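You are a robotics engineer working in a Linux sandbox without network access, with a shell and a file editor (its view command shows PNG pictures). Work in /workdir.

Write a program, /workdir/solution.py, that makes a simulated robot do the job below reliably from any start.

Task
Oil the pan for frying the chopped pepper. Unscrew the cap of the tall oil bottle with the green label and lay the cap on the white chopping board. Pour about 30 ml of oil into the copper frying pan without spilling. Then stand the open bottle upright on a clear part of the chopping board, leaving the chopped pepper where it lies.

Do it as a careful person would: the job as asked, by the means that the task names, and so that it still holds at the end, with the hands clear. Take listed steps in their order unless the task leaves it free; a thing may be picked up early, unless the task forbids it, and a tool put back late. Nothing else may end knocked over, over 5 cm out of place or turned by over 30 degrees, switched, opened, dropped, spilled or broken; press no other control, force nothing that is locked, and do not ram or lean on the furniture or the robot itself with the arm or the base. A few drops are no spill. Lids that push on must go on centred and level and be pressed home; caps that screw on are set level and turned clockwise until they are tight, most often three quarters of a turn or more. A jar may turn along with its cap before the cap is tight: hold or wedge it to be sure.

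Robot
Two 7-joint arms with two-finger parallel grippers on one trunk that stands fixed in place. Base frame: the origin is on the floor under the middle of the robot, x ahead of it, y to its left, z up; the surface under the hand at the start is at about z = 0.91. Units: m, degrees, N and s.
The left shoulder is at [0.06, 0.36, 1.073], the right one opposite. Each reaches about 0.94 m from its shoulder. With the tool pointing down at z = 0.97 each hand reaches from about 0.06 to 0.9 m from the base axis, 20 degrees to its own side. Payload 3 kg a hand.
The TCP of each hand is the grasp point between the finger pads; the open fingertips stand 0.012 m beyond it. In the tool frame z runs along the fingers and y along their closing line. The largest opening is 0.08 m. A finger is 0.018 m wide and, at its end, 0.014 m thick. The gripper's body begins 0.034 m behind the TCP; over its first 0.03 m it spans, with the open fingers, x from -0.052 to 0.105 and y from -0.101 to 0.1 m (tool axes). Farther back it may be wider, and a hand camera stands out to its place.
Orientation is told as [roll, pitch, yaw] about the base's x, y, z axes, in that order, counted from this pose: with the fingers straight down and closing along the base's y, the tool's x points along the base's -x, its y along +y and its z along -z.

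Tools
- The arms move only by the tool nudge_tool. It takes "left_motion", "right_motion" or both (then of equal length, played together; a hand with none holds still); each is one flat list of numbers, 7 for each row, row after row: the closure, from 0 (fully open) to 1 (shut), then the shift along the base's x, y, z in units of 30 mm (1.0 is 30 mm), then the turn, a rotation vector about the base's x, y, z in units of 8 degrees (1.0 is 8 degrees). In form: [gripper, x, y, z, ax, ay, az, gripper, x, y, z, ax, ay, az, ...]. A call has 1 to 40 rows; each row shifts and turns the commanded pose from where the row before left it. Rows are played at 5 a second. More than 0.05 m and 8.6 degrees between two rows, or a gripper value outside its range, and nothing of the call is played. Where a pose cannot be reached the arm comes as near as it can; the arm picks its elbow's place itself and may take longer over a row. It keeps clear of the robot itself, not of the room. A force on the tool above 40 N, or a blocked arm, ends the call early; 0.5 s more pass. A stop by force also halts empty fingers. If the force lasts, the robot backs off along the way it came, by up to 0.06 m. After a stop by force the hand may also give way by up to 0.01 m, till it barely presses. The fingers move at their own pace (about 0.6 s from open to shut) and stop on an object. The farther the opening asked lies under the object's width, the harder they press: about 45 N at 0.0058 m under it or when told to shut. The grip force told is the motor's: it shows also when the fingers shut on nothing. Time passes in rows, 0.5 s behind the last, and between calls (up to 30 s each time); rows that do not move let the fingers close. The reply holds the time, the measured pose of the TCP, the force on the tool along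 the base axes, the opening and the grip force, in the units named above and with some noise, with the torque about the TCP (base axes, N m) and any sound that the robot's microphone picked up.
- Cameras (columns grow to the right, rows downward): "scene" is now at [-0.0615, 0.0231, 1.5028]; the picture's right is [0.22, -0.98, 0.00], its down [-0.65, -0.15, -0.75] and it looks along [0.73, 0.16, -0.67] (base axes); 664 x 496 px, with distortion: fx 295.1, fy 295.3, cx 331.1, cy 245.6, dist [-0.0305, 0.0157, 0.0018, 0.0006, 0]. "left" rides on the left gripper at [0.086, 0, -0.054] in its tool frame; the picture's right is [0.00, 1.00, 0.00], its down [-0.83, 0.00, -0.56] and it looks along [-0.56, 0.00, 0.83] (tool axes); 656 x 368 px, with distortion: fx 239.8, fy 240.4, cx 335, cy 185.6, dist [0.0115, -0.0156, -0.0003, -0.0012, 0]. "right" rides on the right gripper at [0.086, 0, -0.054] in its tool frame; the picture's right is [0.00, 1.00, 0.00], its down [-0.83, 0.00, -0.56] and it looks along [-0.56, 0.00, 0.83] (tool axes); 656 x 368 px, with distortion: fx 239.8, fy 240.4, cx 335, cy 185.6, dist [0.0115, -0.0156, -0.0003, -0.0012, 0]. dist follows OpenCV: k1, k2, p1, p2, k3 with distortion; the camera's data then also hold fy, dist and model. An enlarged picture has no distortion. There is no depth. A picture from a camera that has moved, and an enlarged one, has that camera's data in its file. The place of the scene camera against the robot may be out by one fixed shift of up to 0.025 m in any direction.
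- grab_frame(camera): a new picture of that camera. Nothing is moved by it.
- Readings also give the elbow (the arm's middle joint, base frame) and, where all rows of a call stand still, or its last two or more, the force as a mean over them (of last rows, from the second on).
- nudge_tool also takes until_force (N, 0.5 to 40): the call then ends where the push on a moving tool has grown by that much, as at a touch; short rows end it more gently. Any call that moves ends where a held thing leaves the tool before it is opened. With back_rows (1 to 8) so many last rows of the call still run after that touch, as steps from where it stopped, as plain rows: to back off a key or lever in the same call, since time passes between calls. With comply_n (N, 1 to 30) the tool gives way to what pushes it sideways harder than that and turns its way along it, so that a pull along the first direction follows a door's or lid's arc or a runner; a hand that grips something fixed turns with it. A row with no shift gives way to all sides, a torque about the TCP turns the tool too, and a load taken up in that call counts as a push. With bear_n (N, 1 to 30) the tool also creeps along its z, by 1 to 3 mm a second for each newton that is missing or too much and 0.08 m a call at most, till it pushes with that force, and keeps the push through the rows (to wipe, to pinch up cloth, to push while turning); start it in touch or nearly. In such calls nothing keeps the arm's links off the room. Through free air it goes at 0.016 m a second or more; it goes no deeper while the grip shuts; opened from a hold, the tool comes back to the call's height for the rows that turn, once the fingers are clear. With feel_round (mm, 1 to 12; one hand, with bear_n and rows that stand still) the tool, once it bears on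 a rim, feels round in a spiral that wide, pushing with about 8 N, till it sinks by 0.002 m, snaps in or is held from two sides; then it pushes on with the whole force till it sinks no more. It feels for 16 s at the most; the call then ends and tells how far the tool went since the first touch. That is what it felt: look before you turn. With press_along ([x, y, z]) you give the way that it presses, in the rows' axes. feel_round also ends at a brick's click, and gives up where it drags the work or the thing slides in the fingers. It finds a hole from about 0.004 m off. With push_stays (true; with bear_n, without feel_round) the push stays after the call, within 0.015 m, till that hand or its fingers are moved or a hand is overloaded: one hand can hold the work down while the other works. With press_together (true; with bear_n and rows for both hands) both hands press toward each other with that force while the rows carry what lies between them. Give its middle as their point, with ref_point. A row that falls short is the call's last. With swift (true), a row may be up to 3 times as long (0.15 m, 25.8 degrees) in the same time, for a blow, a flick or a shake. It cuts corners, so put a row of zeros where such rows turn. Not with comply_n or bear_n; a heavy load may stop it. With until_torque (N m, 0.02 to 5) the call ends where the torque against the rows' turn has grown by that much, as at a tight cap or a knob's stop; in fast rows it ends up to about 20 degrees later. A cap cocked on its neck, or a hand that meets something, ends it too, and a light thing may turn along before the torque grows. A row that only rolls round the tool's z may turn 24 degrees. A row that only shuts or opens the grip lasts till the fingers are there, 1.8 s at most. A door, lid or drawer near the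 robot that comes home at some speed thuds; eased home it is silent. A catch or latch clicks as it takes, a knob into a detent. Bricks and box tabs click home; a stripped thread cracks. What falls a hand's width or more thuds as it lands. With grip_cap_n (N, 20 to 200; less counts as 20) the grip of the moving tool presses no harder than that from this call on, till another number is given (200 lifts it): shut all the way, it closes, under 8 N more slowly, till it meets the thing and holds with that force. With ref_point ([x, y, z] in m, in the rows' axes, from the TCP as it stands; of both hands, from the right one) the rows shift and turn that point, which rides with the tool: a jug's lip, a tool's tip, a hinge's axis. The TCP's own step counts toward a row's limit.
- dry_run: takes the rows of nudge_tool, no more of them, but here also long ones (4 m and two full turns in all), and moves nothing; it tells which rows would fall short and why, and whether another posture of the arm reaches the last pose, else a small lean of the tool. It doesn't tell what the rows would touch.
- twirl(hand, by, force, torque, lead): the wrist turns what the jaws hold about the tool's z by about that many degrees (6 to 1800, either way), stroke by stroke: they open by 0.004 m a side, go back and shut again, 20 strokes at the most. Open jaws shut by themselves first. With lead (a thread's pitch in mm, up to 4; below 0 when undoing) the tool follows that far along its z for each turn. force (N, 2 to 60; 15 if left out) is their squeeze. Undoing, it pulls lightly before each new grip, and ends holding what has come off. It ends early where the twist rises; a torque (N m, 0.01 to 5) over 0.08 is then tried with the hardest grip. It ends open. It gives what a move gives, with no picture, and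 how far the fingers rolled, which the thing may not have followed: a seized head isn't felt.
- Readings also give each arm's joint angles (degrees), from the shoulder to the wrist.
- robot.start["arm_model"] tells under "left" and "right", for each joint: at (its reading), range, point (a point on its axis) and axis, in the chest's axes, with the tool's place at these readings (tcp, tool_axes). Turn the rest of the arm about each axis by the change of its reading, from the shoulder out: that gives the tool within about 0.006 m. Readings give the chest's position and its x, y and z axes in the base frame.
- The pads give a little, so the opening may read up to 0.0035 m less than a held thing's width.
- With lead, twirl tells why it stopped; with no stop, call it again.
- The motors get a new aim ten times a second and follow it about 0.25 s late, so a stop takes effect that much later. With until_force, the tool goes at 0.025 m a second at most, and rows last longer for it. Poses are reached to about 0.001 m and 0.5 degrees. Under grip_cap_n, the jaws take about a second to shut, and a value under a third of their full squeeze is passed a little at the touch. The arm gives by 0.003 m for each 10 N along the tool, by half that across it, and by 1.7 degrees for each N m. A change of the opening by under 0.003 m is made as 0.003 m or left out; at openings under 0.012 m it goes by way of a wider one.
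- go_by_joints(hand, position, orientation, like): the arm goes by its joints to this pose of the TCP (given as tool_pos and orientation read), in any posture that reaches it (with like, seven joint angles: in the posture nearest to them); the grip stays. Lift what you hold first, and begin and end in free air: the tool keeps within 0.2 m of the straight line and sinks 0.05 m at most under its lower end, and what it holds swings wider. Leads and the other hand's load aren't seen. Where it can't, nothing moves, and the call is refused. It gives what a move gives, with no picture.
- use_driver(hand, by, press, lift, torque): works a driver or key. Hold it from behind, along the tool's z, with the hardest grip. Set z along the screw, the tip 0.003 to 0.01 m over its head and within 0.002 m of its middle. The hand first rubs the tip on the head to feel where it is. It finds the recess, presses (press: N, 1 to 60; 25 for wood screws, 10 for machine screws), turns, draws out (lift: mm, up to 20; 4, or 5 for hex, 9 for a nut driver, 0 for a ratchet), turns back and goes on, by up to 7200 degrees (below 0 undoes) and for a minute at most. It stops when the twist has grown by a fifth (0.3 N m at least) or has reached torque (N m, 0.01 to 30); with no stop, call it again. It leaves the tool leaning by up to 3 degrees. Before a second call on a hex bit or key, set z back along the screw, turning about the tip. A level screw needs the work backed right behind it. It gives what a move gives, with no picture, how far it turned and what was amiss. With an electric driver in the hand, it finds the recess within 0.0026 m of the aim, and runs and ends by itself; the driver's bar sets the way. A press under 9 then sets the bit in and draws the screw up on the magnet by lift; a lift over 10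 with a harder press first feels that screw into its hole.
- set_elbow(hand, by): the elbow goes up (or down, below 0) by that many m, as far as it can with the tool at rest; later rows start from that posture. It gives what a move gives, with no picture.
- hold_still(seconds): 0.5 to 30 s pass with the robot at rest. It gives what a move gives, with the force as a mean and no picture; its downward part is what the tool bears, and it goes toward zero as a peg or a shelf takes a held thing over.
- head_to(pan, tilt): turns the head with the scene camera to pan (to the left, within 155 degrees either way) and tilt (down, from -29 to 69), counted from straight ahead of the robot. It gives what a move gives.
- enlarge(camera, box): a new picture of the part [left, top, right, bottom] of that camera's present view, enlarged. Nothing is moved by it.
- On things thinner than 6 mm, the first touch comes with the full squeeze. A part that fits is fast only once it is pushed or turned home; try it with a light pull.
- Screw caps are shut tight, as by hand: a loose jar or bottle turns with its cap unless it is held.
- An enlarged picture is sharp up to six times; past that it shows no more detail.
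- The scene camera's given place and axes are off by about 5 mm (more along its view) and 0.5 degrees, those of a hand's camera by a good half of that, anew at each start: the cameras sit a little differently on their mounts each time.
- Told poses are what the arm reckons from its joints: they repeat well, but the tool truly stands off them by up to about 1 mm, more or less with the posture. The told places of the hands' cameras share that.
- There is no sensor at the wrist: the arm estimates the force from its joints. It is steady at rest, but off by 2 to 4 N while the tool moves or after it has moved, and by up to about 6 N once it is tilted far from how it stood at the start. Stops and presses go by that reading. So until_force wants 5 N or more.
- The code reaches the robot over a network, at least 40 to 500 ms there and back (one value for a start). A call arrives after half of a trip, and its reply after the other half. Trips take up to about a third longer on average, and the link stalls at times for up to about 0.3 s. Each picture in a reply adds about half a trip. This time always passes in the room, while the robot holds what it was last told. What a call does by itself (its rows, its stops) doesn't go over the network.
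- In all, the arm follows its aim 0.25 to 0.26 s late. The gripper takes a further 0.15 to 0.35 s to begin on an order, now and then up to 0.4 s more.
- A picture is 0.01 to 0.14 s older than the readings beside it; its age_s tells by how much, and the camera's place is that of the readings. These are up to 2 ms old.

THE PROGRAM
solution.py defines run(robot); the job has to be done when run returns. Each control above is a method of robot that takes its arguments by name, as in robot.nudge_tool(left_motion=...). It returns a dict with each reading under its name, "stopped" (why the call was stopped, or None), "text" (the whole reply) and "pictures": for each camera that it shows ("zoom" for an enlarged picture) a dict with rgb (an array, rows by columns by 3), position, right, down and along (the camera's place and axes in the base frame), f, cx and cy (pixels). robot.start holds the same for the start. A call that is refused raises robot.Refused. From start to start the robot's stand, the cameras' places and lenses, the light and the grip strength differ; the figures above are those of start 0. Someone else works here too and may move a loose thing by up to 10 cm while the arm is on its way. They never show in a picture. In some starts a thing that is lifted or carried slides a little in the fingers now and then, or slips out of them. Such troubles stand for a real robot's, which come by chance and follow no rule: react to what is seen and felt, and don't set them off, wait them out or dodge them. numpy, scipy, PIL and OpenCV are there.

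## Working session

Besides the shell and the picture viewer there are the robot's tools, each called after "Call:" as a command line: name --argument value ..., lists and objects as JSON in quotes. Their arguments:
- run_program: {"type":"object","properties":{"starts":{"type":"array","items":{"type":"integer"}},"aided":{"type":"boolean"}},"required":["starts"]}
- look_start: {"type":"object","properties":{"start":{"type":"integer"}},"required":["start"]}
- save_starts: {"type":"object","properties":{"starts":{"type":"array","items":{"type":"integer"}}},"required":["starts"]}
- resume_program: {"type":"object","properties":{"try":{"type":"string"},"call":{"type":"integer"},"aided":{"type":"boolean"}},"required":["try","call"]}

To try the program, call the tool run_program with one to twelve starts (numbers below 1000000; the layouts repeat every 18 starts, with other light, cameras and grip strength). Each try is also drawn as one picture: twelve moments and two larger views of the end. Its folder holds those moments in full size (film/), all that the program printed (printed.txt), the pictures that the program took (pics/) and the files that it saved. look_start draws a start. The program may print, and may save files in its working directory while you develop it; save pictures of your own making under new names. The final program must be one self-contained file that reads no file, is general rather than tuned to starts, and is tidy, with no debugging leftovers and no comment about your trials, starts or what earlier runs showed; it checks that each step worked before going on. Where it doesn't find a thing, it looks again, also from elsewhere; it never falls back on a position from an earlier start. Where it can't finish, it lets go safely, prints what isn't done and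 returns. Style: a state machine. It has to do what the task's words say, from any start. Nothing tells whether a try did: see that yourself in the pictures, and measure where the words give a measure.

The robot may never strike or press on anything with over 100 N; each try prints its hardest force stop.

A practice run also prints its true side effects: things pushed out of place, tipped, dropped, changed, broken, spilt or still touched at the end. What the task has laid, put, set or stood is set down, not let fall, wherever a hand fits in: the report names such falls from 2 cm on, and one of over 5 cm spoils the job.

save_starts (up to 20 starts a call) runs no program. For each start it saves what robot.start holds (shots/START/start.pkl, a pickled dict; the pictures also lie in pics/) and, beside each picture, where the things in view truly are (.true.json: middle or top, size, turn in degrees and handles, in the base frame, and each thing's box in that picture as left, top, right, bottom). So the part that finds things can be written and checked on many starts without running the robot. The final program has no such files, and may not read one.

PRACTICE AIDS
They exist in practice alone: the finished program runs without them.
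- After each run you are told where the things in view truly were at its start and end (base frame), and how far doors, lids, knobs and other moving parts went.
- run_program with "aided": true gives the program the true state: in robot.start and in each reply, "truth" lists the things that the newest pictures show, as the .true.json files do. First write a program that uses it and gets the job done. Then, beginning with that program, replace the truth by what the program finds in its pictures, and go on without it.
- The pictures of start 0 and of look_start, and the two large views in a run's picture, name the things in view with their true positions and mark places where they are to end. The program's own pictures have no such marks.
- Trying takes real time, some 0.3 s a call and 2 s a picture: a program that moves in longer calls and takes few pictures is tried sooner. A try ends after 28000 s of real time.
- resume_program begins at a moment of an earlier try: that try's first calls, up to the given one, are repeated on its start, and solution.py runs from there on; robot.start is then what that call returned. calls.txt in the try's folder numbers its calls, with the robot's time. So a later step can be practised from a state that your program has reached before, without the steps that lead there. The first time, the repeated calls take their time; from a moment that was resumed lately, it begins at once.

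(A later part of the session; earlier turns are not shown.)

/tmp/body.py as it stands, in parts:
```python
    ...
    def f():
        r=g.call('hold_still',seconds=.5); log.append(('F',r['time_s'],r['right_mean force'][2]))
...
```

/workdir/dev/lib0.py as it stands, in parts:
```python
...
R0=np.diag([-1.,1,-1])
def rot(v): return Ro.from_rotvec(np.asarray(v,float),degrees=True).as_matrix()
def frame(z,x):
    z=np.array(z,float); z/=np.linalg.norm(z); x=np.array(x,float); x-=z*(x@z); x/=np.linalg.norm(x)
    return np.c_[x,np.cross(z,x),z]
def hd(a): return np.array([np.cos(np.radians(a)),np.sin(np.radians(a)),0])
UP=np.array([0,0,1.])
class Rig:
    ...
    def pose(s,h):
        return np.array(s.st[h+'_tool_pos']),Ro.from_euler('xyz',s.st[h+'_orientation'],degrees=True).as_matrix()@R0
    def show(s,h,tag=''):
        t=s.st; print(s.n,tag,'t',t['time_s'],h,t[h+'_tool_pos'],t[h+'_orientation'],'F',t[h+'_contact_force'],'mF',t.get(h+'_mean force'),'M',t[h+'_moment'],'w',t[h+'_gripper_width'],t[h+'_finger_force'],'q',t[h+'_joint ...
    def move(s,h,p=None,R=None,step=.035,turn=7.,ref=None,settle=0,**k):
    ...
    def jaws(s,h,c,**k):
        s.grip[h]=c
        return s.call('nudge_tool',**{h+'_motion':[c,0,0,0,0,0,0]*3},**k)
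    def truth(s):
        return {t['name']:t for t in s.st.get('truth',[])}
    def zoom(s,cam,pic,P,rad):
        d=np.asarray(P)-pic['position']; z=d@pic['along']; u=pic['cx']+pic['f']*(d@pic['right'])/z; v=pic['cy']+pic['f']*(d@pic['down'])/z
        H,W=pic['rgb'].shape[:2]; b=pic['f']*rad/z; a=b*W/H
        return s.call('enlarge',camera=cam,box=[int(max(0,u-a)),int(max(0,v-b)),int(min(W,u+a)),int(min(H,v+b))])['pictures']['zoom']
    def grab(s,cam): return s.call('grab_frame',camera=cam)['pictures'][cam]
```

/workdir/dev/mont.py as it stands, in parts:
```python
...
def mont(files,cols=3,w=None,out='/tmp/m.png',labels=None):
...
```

```bash
cd /workdir; cat > /tmp/c.py <<'E'
import pickle,sys,numpy as np,cv2,json
sys.path.insert(0,'/workdir/dev'); from mont import mont
ims=[];seen=set()
for s in range(38):
    d=pickle.load(open(f'shots/{s}/start.pkl','rb')); p=d['pictures']['scene']
    T={t['name']:t for t in json.load(open(f'shots/{s}/pics/000_scene.true.json'))['things']}
    b=T['olive oil bottle']['box']; q=T['frying pan']['box']
    seen.add((tuple(T['olive oil bottle']['centre']),T['olive oil bottle']['yaw'],tuple(T['frying pan']['centre']),tuple(T['chopping board']['top'])))
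    u=(b[2]+q[0]+60)//2; v=(b[1]+q[3])//2
    ims.append(np.ascontiguousarray(p['rgb'][max(0,v-75):v+75,u-150:u+150]))
print(seen)
mont(ims[:36],6,270)
E
python3 /tmp/c.py
```

```text
{((0.575, -0.15, 1.054), -90.0, (0.555, 0.347, 0.953), (0.86, -0.07, 0.919)), ((0.525, -0.15, 1.054), -90.0, (0.505, 0.347, 0.953), (0.81, -0.07, 0.919)), ((0.525, -0.1, 1.054), -90.0, (0.505, 0.397, 0.953), (0.81, -0.02, 0.919))}
```

View /tmp/m.png

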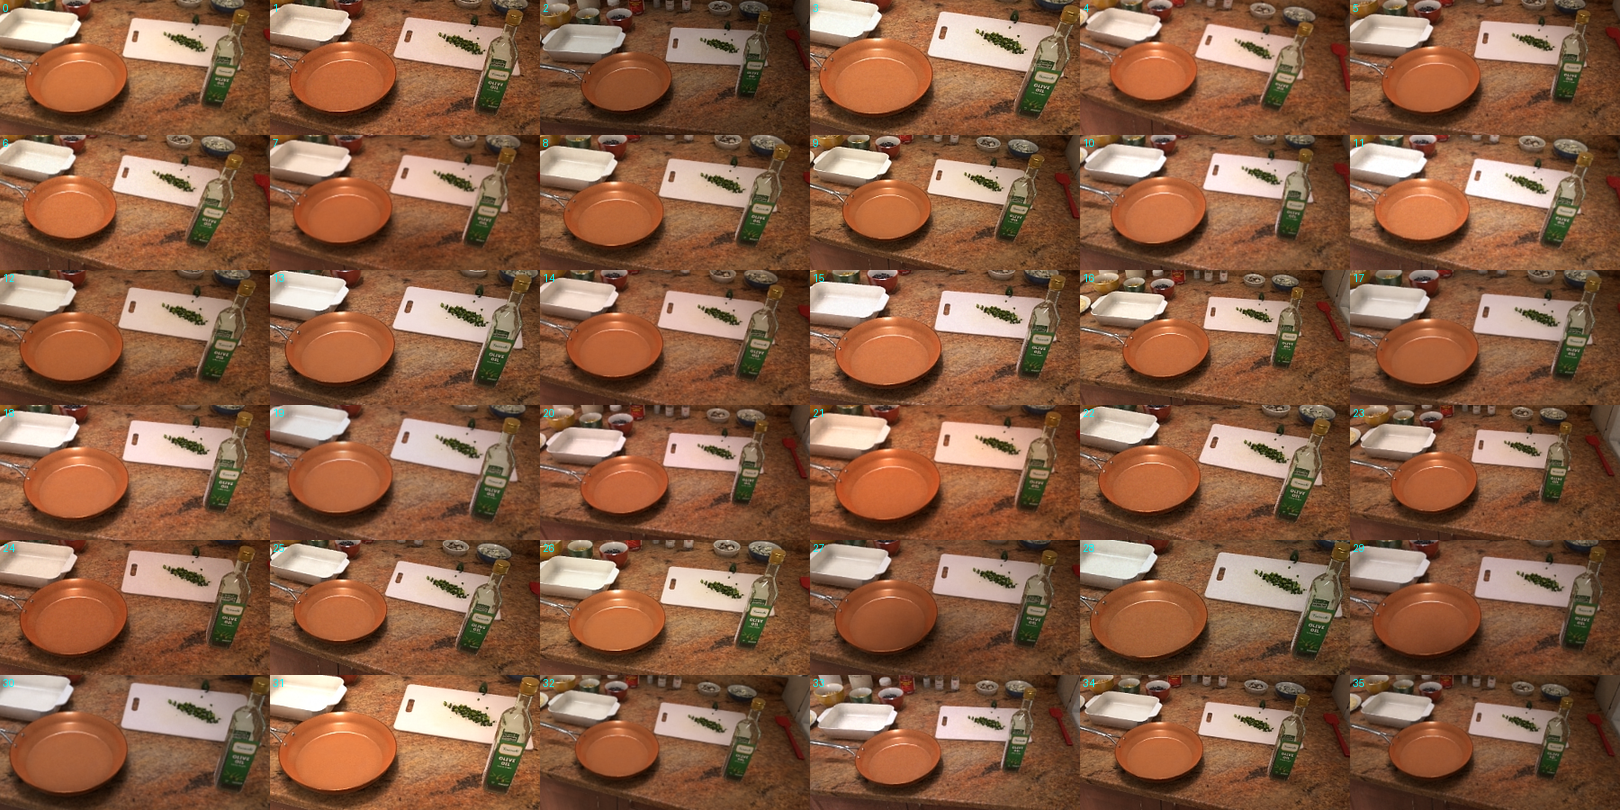

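```bash
cd /workdir; cat > dev/geo.py <<'E'
import pickle,sys,numpy as np,cv2,json
sys.path.insert(0,'/workdir/dev'); from mont import mont
def load(f):
    p=json.load(open(f.replace('.png','.json')))
    for k in('position','right','down','along'): p[k]=np.array(p[k])
    p['rgb']=cv2.imread(f)[...,::-1].copy(); return p
def proj(p,P):
    d=np.asarray(P)-p['position']; z=d@p['along']; x=(d@p['right'])/z; y=(d@p['down'])/z
    if 'dist' in p:
        k1,k2,p1,p2,k3=p['dist']; r=x*x+y*y; s=1+r*(k1+r*(k2+r*k3)); x,y=x*s+2*p1*x*y+p2*(r+2*x*x),y*s+p1*(r+2*y*y)+2*p2*x*y
    return np.stack([p['cx']+p['f']*x,p['cy']+p.get('fy',p['f'])*y],-1)
def rect(p,o,u,v,ur,vr,res):
    U,V=np.meshgrid(np.arange(*ur,res),np.arange(*vr,res)); uv=proj(p,np.array(o)+U[...,None]*np.array(u)+V[...,None]*np.array(v)).astype(np.float32)
    return cv2.remap(p['rgb'],uv[...,0],uv[...,1],cv2.INTER_LINEAR)
def grid(im,step):
    im=im.copy(); im[::step,::4]=(0,0,255); im[::4,::step]=(0,0,255); return im
E
cat > /tmp/d.py <<'E'
import sys; sys.path.insert(0,'/workdir/dev')
from geo import *
a=rect(load('runs/004_start0/pics/034_left.png'),[.81,-.05,.919],[0,-1,0],[-1,0,0],(-.25,.25),(-.2,.2),.001)
b=rect(load('runs/002_start0/pics/001_zoom.png'),[.525-.031,-.15,.91],[0,-1,0],[0,0,-1],(-.06,.06),(-.18,.02),.0005)
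c=rect(load('runs/002_start0/pics/000_left.png'),[.505,.25,.957],[0,-1,0],[-1,0,0],(-.2,.2),(-.2,.2),.001)
d=rect(load('runs/002_start0/pics/000_scene.png'),[.505,.25,.957],[0,-1,0],[-1,0,0],(-.2,.2),(-.2,.2),.001)
cv2.imwrite('/tmp/m.png',np.hstack([grid(a,50),grid(b,20),grid(c,50),grid(d,50)])[...,::-1])
E
python3 /tmp/d.py
```

```text
(no output)
```

View /tmp/m.png

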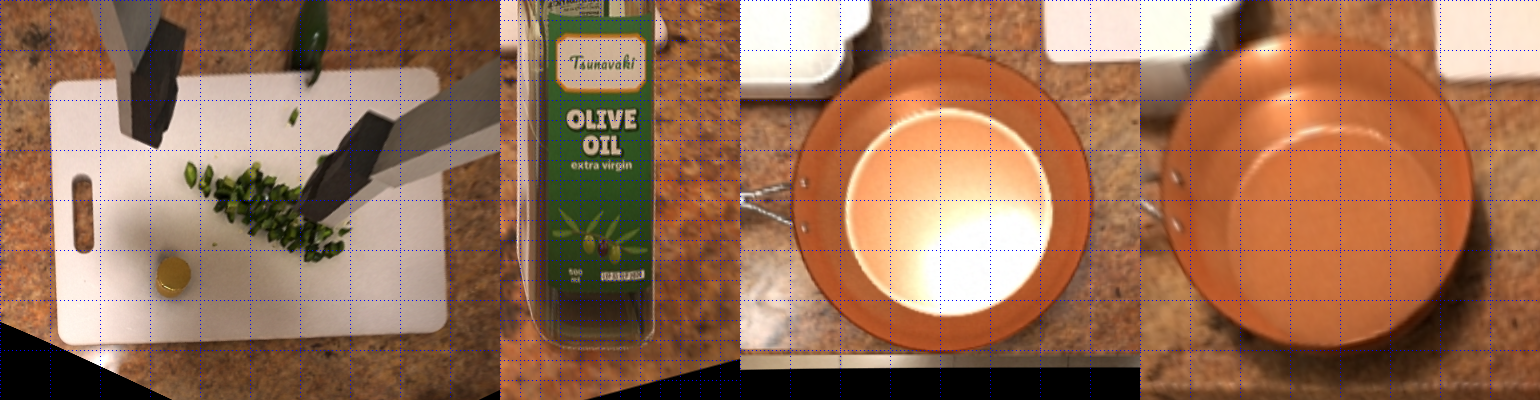

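```bash
cd /workdir; cat > /tmp/body.py <<'E'
def proj(p,P):
    d=P-p['position']; z=d@p['along']; return np.stack([p['cx']+p['f']*(d@p['right'])/z,p['cy']+p['f']*(d@p['down'])/z],-1)
def rect(p,c,z=.915,r=.13,res=.001):
    a=np.arange(-r,r,res); X,Y=np.meshgrid(c[0]-a,c[1]-a,indexing='ij'); uv=proj(p,np.stack([X,Y,X*0+z],-1)).astype(np.float32)
    return cv2.remap(p['rgb'],uv[...,0],uv[...,1],cv2.INTER_LINEAR)
class Rig2(Rig):
    def __init__(s,robot):
        Rig.__init__(s,robot); s.T={}; s.T.update(s.truth()); s.log=[]; s.last={}; s.tag='start'; s.hold={}
    def call(s,name,**k):
        r=Rig.call(s,name,**k); T=s.truth(); s.T.update(T)
        for n in('olive oil bottle','lid','frying pan','chopping board'):
            if n not in T: continue
            c=np.array(T[n].get('top',T[n].get('centre'))); fr='world'
            if n=='chopping board':
                t=[t for t in s.st['truth'] if t['name']==n and 'top' in t]
                if not t: continue
                c=np.array(t[0]['top'])
            if n in s.hold:
                p,R=s.pose(s.hold[n]); c=R.T@(c-p); fr=s.hold[n]
            elif n=='lid' and 'olive oil bottle' in s.hold and not s.last.get('off'): continue
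            o=s.last.get(n)
            if o is None or o[0]!=fr or np.linalg.norm(c-o[1])>.0025:
                if o is not None and o[0]==fr: print('EVENT',s.n,s.st['time_s'],s.tag,name,n,fr,o[1],'->',c,'yaw',T[n]['yaw'],'tilt',T[n].get('tilt'),'R',s.st['right_tool_pos'],s.st['right_gripper_width'],'L',s.st['left_tool_pos'],s.st['left_gripper_width'])
                s.last[n]=(fr,c)
        for l in r['text'].split('\n'):
            if l.startswith('sound') or 'heard' in l: print('SOUND',s.n,s.tag,l)
        return r
    def keep(s,tag,p):
        s.log.append(dict(tag=tag,pic=p,T={k:v for k,v in s.T.items() if k!='jalapeno piece'},right=s.pose('right'),left=s.pose('left'),t=s.st['time_s'])); return p
    def c(s,n): return np.array(s.T[n]['centre'])
def run(robot):
    g=Rig2(robot)
    try: job(g)
    finally: pickle.dump(g.log,open('log.pkl','wb'))
def job(g):
    B='olive oil bottle'
    g.call('head_to',pan=8,tilt=40); sp=g.keep('scene',g.grab('scene'))
    pan=lambda: np.r_[g.c('frying pan')[:2]-.097*hd(g.T['frying pan']['yaw']+180)[:2],.955]
    g.keep('label0',g.zoom('scene',sp,g.c(B),.15)); g.keep('pan0',g.zoom('scene',sp,pan(),.16))
    g.keep('left0',g.grab('left'))
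    for k in range(4):
        g.tag='approach'
        b=g.c(B); h=hd(g.T[B]['yaw']+180); Rg=frame(h,UP); b[2]=0
        g.move('right',b+[-.03,-.03,1.31],rot([0,0,-30])@R0); p=g.keep('top',g.grab('right')); g.keep('topz',g.zoom('right',p,g.c('lid'),.05))
        g.move('right',b-.14*h+1.25*UP,Rg); p=g.keep('side',g.grab('right')); g.keep('sidez',g.zoom('right',p,g.c('lid'),.05))
        g.move('right',b-.13*h+1.08*UP,Rg); g.keep('pre',g.grab('right'))
        g.move('right',b-.06*h+1.022*UP,Rg); g.keep('label1',g.zoom('scene',sp,g.c(B),.15))
        if np.linalg.norm((g.c(B)-b)[:2])<.003: break
        g.move('right',b-.13*h+1.08*UP,Rg); g.move('right',b-.14*h+1.28*UP,Rg)
    g.tag='grasp'; g.move('right',b-.005*h+1.022*UP,Rg,step=.015); g.jaws('right',1); g.show('right'); g.hold[B]='right'
    g.keep('label2',g.zoom('scene',sp,g.c(B),.15)); g.keep('level',g.grab('right'))
    g.tag='shift'; p,R=g.pose('right'); d=pan()-b; d[2]=0; d/=np.linalg.norm(d); s=0
    while np.linalg.norm((b+s*d)[:2]-[.06,.36])>.64 and np.linalg.norm((b+s*d-pan())[:2])>.22: s+=.005
    g.move('right',p+.015*UP,step=.01); g.move('right',p+s*d+.015*UP,step=.02); g.move('right',p+s*d-.01*UP,step=.003,until_force=6); g.show('right')
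    g.keep('label3',g.zoom('scene',sp,g.c(B),.15))
    g.tag='cap'; lid=g.c('lid'); Rl=rot([0,0,-45])@R0
    g.move('left',[lid[0]-.03,lid[1]+.03,1.27],Rl); g.move('left',lid+[0,0,.035],rot([0,0,-90])@R0); g.keep('capA',g.grab('left'))
    g.move('left',lid+[0,0,.035],rot([0,0,0])@R0); g.keep('capB',g.grab('left'))
    lid=g.c('lid'); g.move('left',lid+[0,0,.004],step=.015); g.keep('capC',g.grab('left')); g.show('left')
    r=g.call('twirl',hand='left',by=-900,force=30,torque=2,lead=-3); print(r['text'].split('\n')[-3:]); g.show('left'); g.grip['left']=1; g.hold['lid']='left'; g.last['off']=1
    g.tag='lift cap'; g.jaws('left',1,grip_cap_n=30); p,R=g.pose('left'); g.move('left',p+[0,0,.03],step=.01); g.keep('capD',g.grab('left'))
    bd=np.array([t for t in [g.T['chopping board']]][0].get('top',g.T['chopping board'].get('centre'))); bd=np.array(g.last['chopping board'][1])
    spot=bd+[-.08,.11,0]; Rl=rot([0,0,-25])@rot([0,-10,0])@R0
    g.tag='carry cap'; g.move('left',spot+[-.04,0,.26],Rl); g.keep('board',g.grab('left')); g.move('left',spot+[0,0,.03],Rl); g.keep('capE',g.grab('left'))
    g.move('left',spot,Rl,step=.003,until_force=6); g.show('left'); del g.hold['lid']
    g.jaws('left',.3); g.move('left',spot+[-.02,0,.15],Rl); g.grip['left']=0; g.keep('capF',g.grab('left')); print(g.T['lid'])
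    g.move('left',[.45,.2,1.35],rot([0,0,0])@R0); g.keep('left1',g.grab('left')); g.move('left',[.36,.5,1.33],rot([0,0,0])@R0)
    g.tag='to pan'; g.keep('pan1',g.zoom('scene',sp,pan(),.16))
    h=hd(115); ax=np.cross(UP,h); Rg=frame(h,UP); C=pan()*[1,1,0]
    p,R=g.pose('right'); g.move('right',p+.03*UP,step=.01); g.move('right',C-.24*h+1.07*UP,Rg,turn=4,step=.025)
    g.keep('label4',g.zoom('scene',sp,g.c(B),.15)); C=pan()*[1,1,0]
    g.move('right',C-.19*h+1.05*UP,rot(ax*55)@Rg,turn=4); g.keep('label5',g.zoom('scene',sp,g.c(B),.15))
    g.tag='pour'; C=pan()*[1,1,0]; ref=None
    def area():
        nonlocal ref
        p=g.keep('pour',g.zoom('scene',sp,C+.93*UP,.15)); f=cv2.GaussianBlur(rect(p,C).astype(np.float32),(0,0),1); ch=np.log((f[...,2]+1)/(f[...,0]+1))
        if ref is None: ref=ch
        yy,xx=np.mgrid[:ch.shape[0],:ch.shape[1]]; m=((ch-ref)<-.3)&(np.hypot(xx-130,yy-130)<100)
        m=cv2.morphologyEx(m.astype(np.uint8),cv2.MORPH_OPEN,np.ones((5,5),np.uint8))
        cs,_=cv2.findContours(m,cv2.RETR_EXTERNAL,cv2.CHAIN_APPROX_NONE); return max([cv2.contourArea(c) for c in cs]+[0])/100
    area(); a=62; out=[]
    for i in range(60):
        g.move('right',C-.19*h+1.03*UP,rot(ax*a)@Rg,turn=3); A=area(); out.append((g.st['time_s'],a,round(A*.225,1)))
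        if A*.225>26 or a>105: break
        if A<3: a+=3 if a<80 else 1.5
        elif (out[-1][2]-out[-2][2])<1.5: a+=.5
    g.move('right',C-.19*h+1.04*UP,rot(ax*(a-12))@Rg,turn=6); g.call('hold_still',seconds=3); out.append((g.st['time_s'],a,round(area()*.225,1))); print(out[-14:])
    g.tag='to board'; g.move('right',C-.24*h+1.07*UP,Rg,turn=4); g.keep('label6',g.zoom('scene',sp,g.c(B),.15)); g.keep('level2',g.grab('right'))
    bd=np.array(g.last['chopping board'][1]); spot=bd+[-.05,-.125,0]; h=hd(70); Rg=frame(h,UP)
    g.move('right',spot*[1,1,0]-.005*h+1.07*UP,Rg,turn=4,step=.025); g.keep('label7',g.zoom('scene',sp,g.c(B),.15))
    g.move('right',spot*[1,1,0]-.005*h+1.01*UP,Rg,step=.004,until_force=8); g.show('right'); del g.hold[B]
    g.jaws('right',0); p,R=g.pose('right'); g.move('right',p-.1*h+.04*UP,step=.02); g.keep('end',g.grab('right')); g.move('right',p-.15*h+.25*UP); g.keep('endscene',g.grab('scene')); print(g.T[B])
E
cat dev/lib0.py /tmp/body.py > solution.py; cp solution.py dev/aided1.py
```

```text
(no output)
```

Call:
run_program --starts '[1,2,3,4,5,6]' --aided true

```text
start 1: the program ran to its end; ended at 149 s after 100 calls; force stops 0; side effects: none; picture: runs/009_start1/film.png
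truly, at the start (base frame, m): olive oil bottle middle [0.525, -0.1, 1.054], turned -90.0 degrees; frying pan middle [0.505, 0.397, 0.953], turned -90.0 degrees; chopping board top [0.81, -0.02, 0.919], turned -88.0 degrees; lid middle [0.525, -0.1, 1.191], turned -90.0 degrees
truly, at the end (base frame, m): olive oil bottle middle [0.761, -0.145, 1.063], turned -110.0 degrees; frying pan middle [0.505, 0.397, 0.953], turned -90.0 degrees; chopping board top [0.81, -0.02, 0.919], turned -88.0 degrees; silicone spatula middle [0.83, -0.352, 0.917], turned 0.0 degrees; jalapeno piece middle [0.765, -0.088, 0.922], turned -91.0 degrees; jalapeno piece middle [0.782, -0.096, 0.921], turned -98.0 degrees; jalapeno piece middle [0.762, -0.081, 0.923], turned -91.0 degrees; jalapeno piece middle [0.761, -0.076, 0.921], turned -91.0 degrees; jalapeno piece middle [0.783, -0.065, 0.932], turned -87.0 degrees; jalapeno piece middle [0.774, -0.07, 0.926], turned -82.0 degrees; jalapeno piece middle [0.78, -0.078, 0.922], turned -88.0 degrees; jalapeno piece middle [0.792, -0.077, 0.923], turned -90.0 degrees; jalapeno piece middle [0.771, -0.061, 0.928], turned -113.0 degrees; jalapeno piece middle [0.756, -0.068, 0.922], turned -93.0 degrees; jalapeno piece middle [0.772, -0.068, 0.921], turned -93.0 degrees; jalapeno piece middle [0.79, -0.062, 0.928], turned -96.0 degrees
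truly, parts that move: top drawer unit drawer slides from 0 (shut) to 475 (open) mm: 0 at the start, 0 to 0 on the way, 0 at the end; gas range front left knob turns from 0 (shut) to 160 (open) degrees: 0 at the start, 0 to 0 on the way, 0 at the end
119.6] F [-2.3, -2.6, 4.8] mF [-2.3, -2.67, 4.9] M [-0.69, 0.07, 0.01] w 0.0614 52.9 q [5.6, 10.2, 1.1, 136.1, 95.5, 86.0, 33.6]
EVENT 20 20.4 shift nudge_tool olive oil bottle right [0.0321 0.0003 0.0048] -> [0.0162 0.0003 0.0048] yaw -90.0 tilt 0 R [0.5247, -0.1048, 1.0378] 0.0614 L [0.3942, 0.1151, 1.4044] 0.08
STOPPED nudge_tool stopped in row 4 (right hand): the force on the tool changed by as much as was asked; the commanded pose now lies on the row's line, as far along as the tool got
22  t 22.9 right [0.5252, -0.0873, 1.0378] [22.2, 89.7, -68.1] F [-0.4, -4.0, 6.6] mF [-2.3, -2.67, 4.9] M [-1.03, 0.1, 0.31] w 0.0614 53.3 q [6.8, 8.3, 2.4, 135.9, 97.3, 84.0, 35.3]
30  t 34.6 left [0.5254, -0.0812, 1.1964] [0.1, -0.1, 0.0] F [-0.7, 0.6, -0.3] mF [0.37, 0.12, -0.58] M [-0.05, -0.25, -0.15] w 0.08 0.1 q [33.6, 15.7, 11.9, 79.8, -3.3, 84.9, 45.4]
STOPPED twirl it has come off its thread and is still held
['fingers rolled: -410.0', 'strokes: 3', 'stopped: it has come off its thread and is still held']
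31  t 70.1 left [0.5248, -0.0807, 1.2058] [0.2, 0.0, 49.9] F [0.7, -1.5, -0.4] mF [0.37, 0.12, -0.58] M [0.07, 0.05, -0.04] w 0.0316 25.7 q [36.1, 15.8, 8.9, 78.1, -2.4, 86.5, 94.8]
STOPPED nudge_tool stopped in row 7 (left hand): the force on the tool changed by as much as was asked; the commanded pose now lies on the row's line, as far along as the tool got
39  t 82.2 left [0.7304, 0.0899, 0.9388] [0.0, -10.0, -25.1] F [0.2, 1.1, 1.2] mF [0.78, -1.49, -0.31] M [-0.14, 0.13, 0.14] w 0.0316 31.3 q [16.0, 33.7, 6.8, 93.2, -4.5, 43.4, -0.7]
{'name': 'lid', 'centre': [0.731, 0.089, 0.929], 'size': [0.033, 0.033, 0.02], 'yaw': -127.0, 'tilt': 0, 'foot_top_z': [0.919, 0.939]}
[(109.6, 74, 0.0), (110.6, 77, 0.0), (112.0, 80, 0.0), (113.2, 81.5, 0.0), (114.3, 83.0, 0.0), (115.3, 84.5, 0.0), (116.4, 86.0, 0.0), (117.5, 87.5, 0.0), (118.5, 89.0, 0.0), (119.6, 90.5, 0.0), (120.8, 92.0, 8.6), (121.9, 92.0, 21.6), (123.0, 92.0, 29.7), (128.7, 92.0, 41.8)]
STOPPED nudge_tool stopped in row 10 (right hand): the force on the tool changed by as much as was asked; the commanded pose now lies on the row's line, as far along as the tool got
95  t 141.4 right [0.7592, -0.1493, 1.0466] [-141.1, 90.0, 109.3] F [-1.4, -2.5, 1.3] mF [-1.72, -0.5, -5.66] M [-0.82, 0.36, 0.21] w 0.0614 52.9 q [2.8, 30.4, 1.1, 101.6, 105.8, 72.6, 45.5]
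{'name': 'olive oil bottle', 'centre': [0.761, -0.145, 1.063], 'size': [0.062, 0.062, 0.288], 'yaw': -110.0, 'tilt': 0, 'foot_top_z': [0.919, 1.207]}

start 2: the program ran to its end; ended at 149 s after 102 calls; force stops 0; side effects: none; picture: runs/009_start2/film.png
truly, at the start (base frame, m): olive oil bottle middle [0.575, -0.15, 1.054], turned -90.0 degrees; frying pan middle [0.555, 0.347, 0.953], turned -90.0 degrees; chopping board top [0.86, -0.07, 0.919], turned -88.0 degrees; lid middle [0.575, -0.15, 1.191], turned -90.0 degrees
truly, at the end (base frame, m): olive oil bottle middle [0.811, -0.195, 1.063], turned -110.0 degrees; frying pan middle [0.555, 0.347, 0.953], turned -90.0 degrees; chopping board top [0.86, -0.07, 0.919], turned -88.0 degrees; silicone spatula middle [0.88, -0.402, 0.917], turned 0.0 degrees; jalapeno piece middle [0.815, -0.138, 0.922], turned -91.0 degrees; jalapeno piece middle [0.832, -0.145, 0.921], turned -98.0 degrees; jalapeno piece middle [0.812, -0.13, 0.923], turned -91.0 degrees; jalapeno piece middle [0.811, -0.126, 0.921], turned -91.0 degrees; jalapeno piece middle [0.833, -0.115, 0.932], turned -87.0 degrees; jalapeno piece middle [0.824, -0.12, 0.926], turned -82.0 degrees; jalapeno piece middle [0.83, -0.127, 0.922], turned -88.0 degrees; jalapeno piece middle [0.842, -0.127, 0.923], turned -90.0 degrees; jalapeno piece middle [0.821, -0.111, 0.928], turned -113.0 degrees; jalapeno piece middle [0.806, -0.118, 0.922], turned -93.0 degrees; jalapeno piece middle [0.822, -0.118, 0.921], turned -93.0 degrees; jalapeno piece middle [0.84, -0.112, 0.928], turned -96.0 degrees
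truly, parts that move: top drawer unit drawer slides from 0 (shut) to 475 (open) mm: 0 at the start, 0 to 0 on the way, 0 at the end; gas range front left knob turns from 0 (shut) to 160 (open) degrees: 0 at the start, 0 to 0 on the way, 0 at the end
17  t 17.0 right [0.5748, -0.1554, 1.022] [-103.7, 89.9, 166.3] F [2.8, -5.3, -0.3] mF [2.63, -5.17, -0.48] M [-0.15, -0.06, 0.11] w 0.0616 54.2 q [-1.0, 16.5, 0.7, 127.2, 89.6, 90.1, 36.6]
STOPPED nudge_tool stopped in row 10 (right hand): the force on the tool changed by as much as was asked; the commanded pose now lies on the row's line, as far along as the tool got
22  t 23.5 right [0.5685, -0.0306, 1.0219] [-97.5, 89.9, 172.6] F [0.9, -4.6, -5.5] mF [2.63, -5.17, -0.48] M [0.12, 0.16, -0.02] w 0.0616 54.0 q [7.1, 17.9, 8.4, 125.0, 100.6, 79.0, 36.1]
30  t 35.0 left [0.5686, -0.0253, 1.1953] [-0.1, -0.3, -0.2] F [0.7, 0.8, 0.3] mF [0.64, -0.06, -0.34] M [0.11, 0.1, -0.03] w 0.0801 0.2 q [31.0, 14.5, 7.3, 81.4, -1.9, 83.9, 38.1]
STOPPED twirl it has come off its thread and is still held
['fingers rolled: -420.0', 'strokes: 3', 'stopped: it has come off its thread and is still held']
31  t 70.5 left [0.5685, -0.0245, 1.205] [-0.2, 0.1, 60.3] F [-0.1, 0.5, -0.9] mF [0.64, -0.06, -0.34] M [0.04, 0.05, -0.1] w 0.0317 26.6 q [32.8, 14.7, 5.1, 79.6, -1.2, 85.6, 98.1]
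STOPPED nudge_tool stopped in row 10 (left hand): the force on the tool changed by as much as was asked; the commanded pose now lies on the row's line, as far along as the tool got
39  t 83.4 left [0.7801, 0.0397, 0.9352] [0.0, -9.9, -25.2] F [0.6, 0.0, 0.1] mF [-0.07, 0.35, 0.03] M [0.12, 0.17, 0.1] w 0.0317 31.9 q [17.6, 47.3, 9.4, 70.5, -8.2, 52.9, 2.6]
{'name': 'lid', 'centre': [0.781, 0.04, 0.929], 'size': [0.033, 0.033, 0.02], 'yaw': -127.0, 'tilt': 0, 'foot_top_z': [0.919, 0.939]}
[(111.2, 77, 0.0), (112.2, 80, 0.0), (113.2, 81.5, 0.0), (114.2, 83.0, 0.0), (115.2, 84.5, 0.0), (116.2, 86.0, 0.0), (117.2, 87.5, 0.0), (118.2, 89.0, 0.0), (119.1, 90.5, 1.2), (120.2, 91.0, 8.0), (121.1, 91.0, 15.7), (122.3, 91.0, 22.9), (123.3, 91.0, 28.6), (128.9, 91.0, 41.1)]
STOPPED nudge_tool stopped in row 15 (right hand): the force on the tool changed by as much as was asked; the commanded pose now lies on the row's line, as far along as the tool got
97  t 142.0 right [0.8082, -0.1995, 1.031] [48.3, 90.0, -61.7] F [2.1, -2.9, -3.4] mF [0.87, 0.75, -6.97] M [-0.11, 0.34, 0.3] w 0.0616 53.6 q [-3.1, 39.3, 2.7, 89.5, 100.8, 74.2, 49.3]
{'name': 'olive oil bottle', 'centre': [0.811, -0.195, 1.063], 'size': [0.062, 0.062, 0.288], 'yaw': -110.0, 'tilt': 0, 'foot_top_z': [0.919, 1.207]}

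start 3: the program ran to its end; ended at 145 s after 104 calls; force stops 0; side effects: none; picture: runs/009_start3/film.png
truly, at the start (base frame, m): olive oil bottle middle [0.525, -0.15, 1.054], turned -90.0 degrees; frying pan middle [0.505, 0.347, 0.953], turned -90.0 degrees; chopping board top [0.81, -0.07, 0.919], turned -88.0 degrees; lid middle [0.525, -0.15, 1.191], turned -90.0 degrees
truly, at the end (base frame, m): olive oil bottle middle [0.762, -0.191, 1.063], turned -110.0 degrees; frying pan middle [0.505, 0.347, 0.953], turned -90.0 degrees; chopping board top [0.81, -0.07, 0.919], turned -88.0 degrees; silicone spatula middle [0.83, -0.402, 0.917], turned 0.0 degrees; jalapeno piece middle [0.765, -0.138, 0.922], turned -91.0 degrees; jalapeno piece middle [0.782, -0.145, 0.921], turned -98.0 degrees; jalapeno piece middle [0.762, -0.13, 0.923], turned -91.0 degrees; jalapeno piece middle [0.761, -0.126, 0.921], turned -91.0 degrees; jalapeno piece middle [0.783, -0.115, 0.932], turned -87.0 degrees; jalapeno piece middle [0.774, -0.12, 0.926], turned -82.0 degrees; jalapeno piece middle [0.78, -0.127, 0.922], turned -88.0 degrees; jalapeno piece middle [0.792, -0.127, 0.923], turned -90.0 degrees; jalapeno piece middle [0.771, -0.111, 0.928], turned -113.0 degrees; jalapeno piece middle [0.756, -0.118, 0.922], turned -93.0 degrees; jalapeno piece middle [0.772, -0.118, 0.921], turned -93.0 degrees; jalapeno piece middle [0.79, -0.112, 0.928], turned -96.0 degrees
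truly, parts that move: top drawer unit drawer slides from 0 (shut) to 475 (open) mm: 0 at the start, 0 to 0 on the way, 0 at the end; gas range front left knob turns from 0 (shut) to 160 (open) degrees: 0 at the start, 0 to 0 on the way, 0 at the end
 -1.08] M [0.12, -0.06, 0.13] w 0.08 0.1 q [35.9, 14.8, 9.2, 80.8, -2.3, 84.5, 44.7]
STOPPED twirl it has come off its thread and is still held
['fingers rolled: -410.0', 'strokes: 3', 'stopped: it has come off its thread and is still held']
31  t 68.1 left [0.5214, -0.0805, 1.2056] [0.6, -0.1, 49.6] F [-1.1, 0.7, -0.3] mF [-0.9, 0.29, -1.08] M [-0.07, -0.24, -0.08] w 0.0314 29.2 q [37.2, 15.5, 7.9, 78.3, -2.2, 86.9, 94.6]
STOPPED nudge_tool stopped in row 7 (left hand): the force on the tool changed by as much as was asked; the commanded pose now lies on the row's line, as far along as the tool got
39  t 79.9 left [0.7299, 0.0397, 0.9367] [0.0, -9.9, -24.9] F [-0.8, 0.9, 1.1] mF [-1.21, 0.64, -0.17] M [-0.04, -0.13, 0.01] w 0.0317 26.1 q [19.1, 37.5, 7.9, 87.2, -6.7, 45.8, 4.4]
{'name': 'lid', 'centre': [0.732, 0.039, 0.929], 'size': [0.033, 0.033, 0.02], 'yaw': -128.0, 'tilt': 0, 'foot_top_z': [0.919, 0.939]}
EVENT 48 95.5 to pan nudge_tool olive oil bottle right [ 0.0317 -0.      0.0049] -> [ 0.0292 -0.      0.0052] yaw -65.0 tilt 0 R [0.6062, 0.0332, 1.0698] 0.0614 L [0.3609, 0.4998, 1.33] 0.0797
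EVENT 57 104.0 pour nudge_tool olive oil bottle right [ 0.0292 -0.      0.0052] -> [0.0268 0.     0.0042] yaw -65.0 tilt 65 R [0.5851, 0.0781, 1.0297] 0.0614 L [0.3607, 0.5001, 1.3297] 0.0797
[(108.4, 80, 0.0), (109.4, 81.5, 0.0), (110.4, 83.0, 0.0), (111.4, 84.5, 0.0), (112.4, 86.0, 0.0), (113.4, 87.5, 0.0), (114.4, 89.0, 0.0), (115.4, 90.5, 0.0), (116.3, 92.0, 0.0), (117.3, 93.5, 0.8), (118.3, 94.0, 10.1), (119.3, 94.0, 18.8), (120.3, 94.0, 26.5), (125.3, 94.0, 37.3)]
EVENT 94 130.9 to board nudge_tool olive oil bottle right [0.0268 0.     0.0042] -> [0.0242 0.0005 0.004 ] yaw -65.0 tilt 3 R [0.6072, 0.0331, 1.0688] 0.0614 L [0.3608, 0.5001, 1.3297] 0.0797
EVENT 97 134.8 to board nudge_tool olive oil bottle right [0.0242 0.0005 0.004 ] -> [ 0.0173 -0.0006  0.0048] yaw -110.0 tilt 2 R [0.7579, -0.1997, 1.0697] 0.0614 L [0.3609, 0.5, 1.3297] 0.0797
STOPPED nudge_tool stopped in row 10 (right hand): the force on the tool changed by as much as was asked; the commanded pose now lies on the row's line, as far along as the tool got
99  t 137.6 right [0.758, -0.1999, 1.0464] [29.3, 89.8, -80.8] F [1.3, -2.7, 0.8] mF [-1.06, 0.61, -5.68] M [-0.36, 0.08, -0.04] w 0.0614 44.0 q [1.6, 29.8, -3.4, 102.7, 104.0, 77.3, 46.2]
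{'name': 'olive oil bottle', 'centre': [0.762, -0.191, 1.063], 'size': [0.062, 0.062, 0.288], 'yaw': -110.0, 'tilt': 0, 'foot_top_z': [0.919, 1.207]}

start 4: the program ran to its end; ended at 176 s after 100 calls; force stops 0; side effects: none; picture: runs/009_start4/film.png
truly, at the start (base frame, m): olive oil bottle middle [0.525, -0.1, 1.054], turned -90.0 degrees; frying pan middle [0.505, 0.397, 0.953], turned -90.0 degrees; chopping board top [0.81, -0.02, 0.919], turned -88.0 degrees; lid middle [0.525, -0.1, 1.191], turned -90.0 degrees
truly, at the end (base frame, m): olive oil bottle middle [0.76, -0.145, 1.063], turned -110.0 degrees; frying pan middle [0.505, 0.397, 0.953], turned -90.0 degrees; chopping board top [0.81, -0.02, 0.919], turned -88.0 degrees; silicone spatula middle [0.83, -0.352, 0.917], turned 0.0 degrees; jalapeno piece middle [0.765, -0.088, 0.922], turned -91.0 degrees; jalapeno piece middle [0.782, -0.096, 0.921], turned -98.0 degrees; jalapeno piece middle [0.762, -0.081, 0.923], turned -91.0 degrees; jalapeno piece middle [0.761, -0.076, 0.921], turned -91.0 degrees; jalapeno piece middle [0.783, -0.065, 0.932], turned -87.0 degrees; jalapeno piece middle [0.774, -0.07, 0.926], turned -82.0 degrees; jalapeno piece middle [0.78, -0.078, 0.922], turned -88.0 degrees; jalapeno piece middle [0.792, -0.077, 0.923], turned -90.0 degrees; jalapeno piece middle [0.771, -0.061, 0.928], turned -113.0 degrees; jalapeno piece middle [0.756, -0.068, 0.922], turned -93.0 degrees; jalapeno piece middle [0.772, -0.068, 0.921], turned -93.0 degrees; jalapeno piece middle [0.79, -0.062, 0.928], turned -96.0 degrees
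truly, parts that move: top drawer unit drawer slides from 0 (shut) to 475 (open) mm: 0 at the start, 0 to 0 on the way, 0 at the end; gas range front left knob turns from 0 (shut) to 160 (open) degrees: 0 at the start, 0 to 0 on the way, 0 at the end
17  t 22.2 right [0.5252, -0.1055, 1.0215] [20.0, 90.0, -69.7] F [-0.1, -0.7, 0.0] mF [-0.09, -1.11, 0.32] M [-0.17, -0.22, -0.11] w 0.0616 52.2 q [6.7, 10.4, -0.2, 135.8, 95.1, 86.5, 33.5]
STOPPED nudge_tool stopped in row 9 (right hand): the force on the tool changed by as much as was asked; the commanded pose now lies on the row's line, as far along as the tool got
22  t 28.3 right [0.5248, -0.086, 1.0215] [22.7, 90.0, -66.9] F [0.3, -0.7, -4.1] mF [-0.09, -1.11, 0.32] M [0.09, -0.03, 0.19] w 0.0616 51.8 q [7.9, 10.7, 1.2, 135.4, 97.2, 84.8, 33.5]
30  t 42.0 left [0.5246, -0.0801, 1.1962] [0.1, -0.1, -0.1] F [-0.2, -0.2, -0.2] mF [-0.03, 0.14, 0.28] M [0.1, 0.08, 0.0] w 0.0801 0.1 q [33.3, 15.2, 12.2, 80.4, -3.4, 84.6, 45.4]
STOPPED twirl it has come off its thread and is still held
['fingers rolled: -410.0', 'strokes: 3', 'stopped: it has come off its thread and is still held']
31  t 78.8 left [0.5234, -0.0793, 1.2053] [-0.3, 0.1, 49.8] F [0.0, -1.8, -2.6] mF [-0.03, 0.14, 0.28] M [0.17, 0.16, -0.12] w 0.0315 30.5 q [35.5, 14.9, 9.5, 79.5, -2.3, 85.5, 94.7]
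STOPPED nudge_tool stopped in row 8 (left hand): the force on the tool changed by as much as was asked; the commanded pose now lies on the row's line, as far along as the tool got
39  t 93.2 left [0.7307, 0.0894, 0.9363] [-0.2, -9.9, -24.7] F [-1.5, -1.1, -0.1] mF [0.34, -1.51, -2.1] M [0.24, -0.22, 0.07] w 0.0315 31.2 q [15.9, 34.0, 7.0, 93.1, -4.6, 43.3, -0.3]
{'name': 'lid', 'centre': [0.734, 0.087, 0.929], 'size': [0.033, 0.033, 0.02], 'yaw': -129.0, 'tilt': 0, 'foot_top_z': [0.919, 0.939]}
[(126.3, 74, 0.0), (128.1, 77, 0.0), (129.9, 80, 0.0), (131.4, 81.5, 0.0), (132.9, 83.0, 0.0), (134.4, 84.5, 0.0), (136.1, 86.0, 0.0), (137.7, 87.5, 0.0), (139.3, 89.0, 0.0), (140.9, 90.5, 3.5), (142.5, 90.5, 14.4), (144.1, 90.5, 22.8), (145.7, 90.5, 29.2), (152.2, 90.5, 38.0)]
STOPPED nudge_tool stopped in row 15 (right hand): the force on the tool changed by as much as was asked; the commanded pose now lies on the row's line, as far along as the tool got
95  t 167.6 right [0.759, -0.15, 1.0306] [-139.5, 90.0, 110.4] F [-0.1, 0.1, -4.1] mF [-0.68, 0.34, -7.86] M [-0.03, 0.0, 0.05] w 0.0616 52.0 q [3.5, 31.7, 0.2, 101.8, 106.8, 73.0, 43.9]
{'name': 'olive oil bottle', 'centre': [0.76, -0.145, 1.063], 'size': [0.062, 0.062, 0.288], 'yaw': -110.0, 'tilt': 0, 'foot_top_z': [0.919, 1.207]}

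start 5: the program ran to its end; ended at 163 s after 102 calls; force stops 0; side effects: none; picture: runs/009_start5/film.png
truly, at the start (base frame, m): olive oil bottle middle [0.575, -0.15, 1.054], turned -90.0 degrees; frying pan middle [0.555, 0.347, 0.953], turned -90.0 degrees; chopping board top [0.86, -0.07, 0.919], turned -88.0 degrees; lid middle [0.575, -0.15, 1.191], turned -90.0 degrees
truly, at the end (base frame, m): olive oil bottle middle [0.809, -0.197, 1.063], turned -110.0 degrees; frying pan middle [0.555, 0.347, 0.953], turned -90.0 degrees; chopping board top [0.86, -0.07, 0.919], turned -88.0 degrees; silicone spatula middle [0.88, -0.402, 0.917], turned 0.0 degrees; jalapeno piece middle [0.815, -0.138, 0.922], turned -91.0 degrees; jalapeno piece middle [0.832, -0.146, 0.921], turned -98.0 degrees; jalapeno piece middle [0.812, -0.131, 0.923], turned -91.0 degrees; jalapeno piece middle [0.811, -0.126, 0.921], turned -91.0 degrees; jalapeno piece middle [0.833, -0.115, 0.932], turned -87.0 degrees; jalapeno piece middle [0.824, -0.12, 0.926], turned -82.0 degrees; jalapeno piece middle [0.83, -0.128, 0.922], turned -88.0 degrees; jalapeno piece middle [0.842, -0.127, 0.923], turned -90.0 degrees; jalapeno piece middle [0.821, -0.111, 0.928], turned -113.0 degrees; jalapeno piece middle [0.806, -0.118, 0.922], turned -93.0 degrees; jalapeno piece middle [0.822, -0.118, 0.921], turned -93.0 degrees; jalapeno piece middle [0.84, -0.112, 0.928], turned -96.0 degrees
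truly, parts that move: top drawer unit drawer slides from 0 (shut) to 475 (open) mm: 0 at the start, 0 to 0 on the way, 0 at the end; gas range front left knob turns from 0 (shut) to 160 (open) degrees: 0 at the start, 0 to 0 on the way, 0 at the end
3, 2.2, 0.4] mF [2.05, 1.89, -0.18] M [0.01, -0.07, 0.17] w 0.0615 50.8 q [2.6, 16.4, -3.0, 127.2, 90.2, 90.9, 36.3]
STOPPED nudge_tool stopped in row 10 (right hand): the force on the tool changed by as much as was asked; the commanded pose now lies on the row's line, as far along as the tool got
22  t 27.6 right [0.568, -0.0297, 1.0219] [103.9, 90.0, 13.9] F [1.0, 0.0, -5.2] mF [2.05, 1.89, -0.18] M [0.24, -0.31, 0.32] w 0.0615 51.3 q [10.5, 17.8, 4.9, 125.1, 101.3, 79.8, 35.9]
30  t 39.9 left [0.5683, -0.025, 1.1968] [0.0, 0.2, 0.4] F [-0.5, 1.4, 0.9] mF [-0.54, -0.48, -1.67] M [-0.26, -0.06, -0.05] w 0.08 0.0 q [25.4, 15.1, 13.9, 80.6, -3.4, 84.9, 39.6]
STOPPED twirl it has come off its thread and is still held
['fingers rolled: -420.0', 'strokes: 3', 'stopped: it has come off its thread and is still held']
31  t 75.0 left [0.5676, -0.0263, 1.207] [0.1, 0.3, 60.0] F [1.3, 1.0, -2.0] mF [-0.54, -0.48, -1.67] M [-0.3, 0.11, -0.11] w 0.0315 27.2 q [29.9, 15.1, 8.7, 78.8, -1.9, 86.3, 98.5]
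STOPPED nudge_tool stopped in row 8 (left hand): the force on the tool changed by as much as was asked; the commanded pose now lies on the row's line, as far along as the tool got
39  t 88.7 left [0.7801, 0.0403, 0.9361] [-0.1, -9.9, -25.3] F [-1.1, 1.1, 2.9] mF [1.32, 0.95, -2.05] M [-0.17, -0.06, -0.06] w 0.0315 30.7 q [15.7, 47.5, 12.0, 70.4, -10.5, 53.2, 3.5]
{'name': 'lid', 'centre': [0.783, 0.039, 0.929], 'size': [0.033, 0.033, 0.02], 'yaw': -126.0, 'tilt': 0, 'foot_top_z': [0.919, 0.939]}
EVENT 50 109.9 to pan nudge_tool olive oil bottle right [0.032  0.0003 0.0049] -> [ 0.0297 -0.0006  0.0046] yaw -65.0 tilt 55 R [0.635, 0.0779, 1.0507] 0.0615 L [0.3608, 0.4998, 1.33] 0.0795
[(119.5, 77, 0.0), (121.1, 80, 0.0), (122.3, 81.5, 0.0), (123.6, 83.0, 0.0), (124.8, 84.5, 0.0), (126.1, 86.0, 0.0), (127.6, 87.5, 0.0), (128.9, 89.0, 0.0), (130.2, 90.5, 0.0), (131.5, 92.0, 3.1), (132.7, 92.0, 12.2), (134.0, 92.0, 21.4), (135.4, 92.0, 28.6), (140.7, 92.0, 36.4)]
STOPPED nudge_tool stopped in row 14 (right hand): the force on the tool changed by as much as was asked; the commanded pose now lies on the row's line, as far along as the tool got
97  t 154.8 right [0.8078, -0.2003, 1.0334] [179.8, 90.0, 69.7] F [1.3, 3.9, -4.4] mF [-0.32, -0.01, -4.98] M [0.18, -0.14, 0.04] w 0.0615 50.9 q [-1.0, 39.0, -0.1, 89.9, 102.4, 75.4, 49.5]
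{'name': 'olive oil bottle', 'centre': [0.809, -0.197, 1.063], 'size': [0.062, 0.062, 0.288], 'yaw': -110.0, 'tilt': 0, 'foot_top_z': [0.919, 1.207]}

start 6: the program ran to its end; ended at 150 s after 102 calls; force stops 0; side effects: none; picture: runs/009_start6/film.png
truly, at the start (base frame, m): olive oil bottle middle [0.525, -0.15, 1.054], turned -90.0 degrees; frying pan middle [0.505, 0.347, 0.953], turned -90.0 degrees; chopping board top [0.81, -0.07, 0.919], turned -88.0 degrees; lid middle [0.525, -0.15, 1.191], turned -90.0 degrees
truly, at the end (base frame, m): olive oil bottle middle [0.761, -0.194, 1.063], turned -111.0 degrees; frying pan middle [0.505, 0.347, 0.953], turned -90.0 degrees; chopping board top [0.81, -0.07, 0.919], turned -88.0 degrees; silicone spatula middle [0.83, -0.402, 0.917], turned 0.0 degrees; jalapeno piece middle [0.765, -0.138, 0.922], turned -91.0 degrees; jalapeno piece middle [0.782, -0.146, 0.921], turned -98.0 degrees; jalapeno piece middle [0.762, -0.131, 0.923], turned -91.0 degrees; jalapeno piece middle [0.761, -0.126, 0.921], turned -91.0 degrees; jalapeno piece middle [0.783, -0.115, 0.932], turned -87.0 degrees; jalapeno piece middle [0.774, -0.12, 0.926], turned -82.0 degrees; jalapeno piece middle [0.78, -0.128, 0.922], turned -88.0 degrees; jalapeno piece middle [0.792, -0.127, 0.923], turned -90.0 degrees; jalapeno piece middle [0.771, -0.112, 0.928], turned -113.0 degrees; jalapeno piece middle [0.756, -0.118, 0.922], turned -93.0 degrees; jalapeno piece middle [0.772, -0.118, 0.921], turned -93.0 degrees; jalapeno piece middle [0.79, -0.112, 0.928], turned -96.0 degrees
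truly, parts that move: top drawer unit drawer slides from 0 (shut) to 475 (open) mm: 0 at the start, 0 to 0 on the way, 0 at the end; gas range front left knob turns from 0 (shut) to 160 (open) degrees: 0 at the start, 0 to 0 on the way, 0 at the end
17  t 18.1 right [0.5253, -0.1553, 1.0212] [59.8, 89.9, -29.8] F [1.9, 3.7, 0.5] mF [1.74, 3.48, 1.22] M [0.2, 0.16, 0.19] w 0.0616 54.0 q [2.4, 10.2, -2.8, 136.2, 89.6, 90.7, 33.3]
STOPPED nudge_tool stopped in row 9 (right hand): the force on the tool changed by as much as was asked; the commanded pose now lies on the row's line, as far along as the tool got
22  t 24.1 right [0.5225, -0.0858, 1.0211] [59.1, 89.9, -30.5] F [0.9, 3.4, -2.9] mF [1.74, 3.48, 1.22] M [-0.14, 0.22, 0.13] w 0.0616 54.0 q [7.1, 10.5, 2.1, 135.7, 97.1, 84.7, 33.2]
30  t 35.5 left [0.5224, -0.081, 1.1964] [0.1, 0.2, -0.3] F [0.6, -0.8, 2.6] mF [0.25, -0.34, 1.0] M [-0.19, 0.29, 0.29] w 0.0801 0.0 q [35.1, 15.3, 10.3, 80.2, -2.7, 85.0, 45.0]
STOPPED twirl it has come off its thread and is still held
['fingers rolled: -410.0', 'strokes: 3', 'stopped: it has come off its thread and is still held']
31  t 71.1 left [0.5215, -0.0822, 1.2059] [0.2, 0.1, 49.7] F [0.3, -0.2, 0.0] mF [0.25, -0.34, 1.0] M [-0.13, 0.0, 0.01] w 0.0316 26.7 q [36.8, 15.5, 8.4, 78.3, -2.2, 86.5, 94.8]
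STOPPED nudge_tool stopped in row 9 (left hand): the force on the tool changed by as much as was asked; the commanded pose now lies on the row's line, as far along as the tool got
39  t 83.5 left [0.7306, 0.0403, 0.9364] [0.2, -10.0, -25.2] F [0.6, -1.5, 1.8] mF [0.35, -0.27, -0.03] M [-0.07, 0.11, 0.16] w 0.0316 32.0 q [18.9, 37.6, 8.2, 87.1, -7.1, 45.8, 4.3]
{'name': 'lid', 'centre': [0.732, 0.04, 0.929], 'size': [0.033, 0.033, 0.02], 'yaw': -127.0, 'tilt': 0, 'foot_top_z': [0.919, 0.939]}
[(111.0, 77, 0.0), (112.2, 80, 0.0), (113.2, 81.5, 0.0), (114.3, 83.0, 0.0), (115.3, 84.5, 0.0), (116.5, 86.0, 0.0), (117.5, 87.5, 0.0), (118.5, 89.0, 0.0), (119.6, 90.5, 0.0), (120.6, 92.0, 2.5), (121.6, 92.0, 12.6), (122.7, 92.0, 20.6), (123.8, 92.0, 26.9), (129.5, 92.0, 40.0)]
STOPPED nudge_tool stopped in row 14 (right hand): the force on the tool changed by as much as was asked; the commanded pose now lies on the row's line, as far along as the tool got
97  t 142.6 right [0.7586, -0.1991, 1.0305] [175.9, 89.9, 65.9] F [2.2, 3.7, -3.0] mF [0.25, -0.43, -5.61] M [0.04, 0.35, 0.08] w 0.0616 53.7 q [-0.8, 31.5, -0.6, 102.3, 103.6, 76.9, 44.6]
{'name': 'olive oil bottle', 'centre': [0.761, -0.194, 1.063], 'size': [0.062, 0.062, 0.288], 'yaw': -111.0, 'tilt': 0, 'foot_top_z': [0.919, 1.207]}
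```

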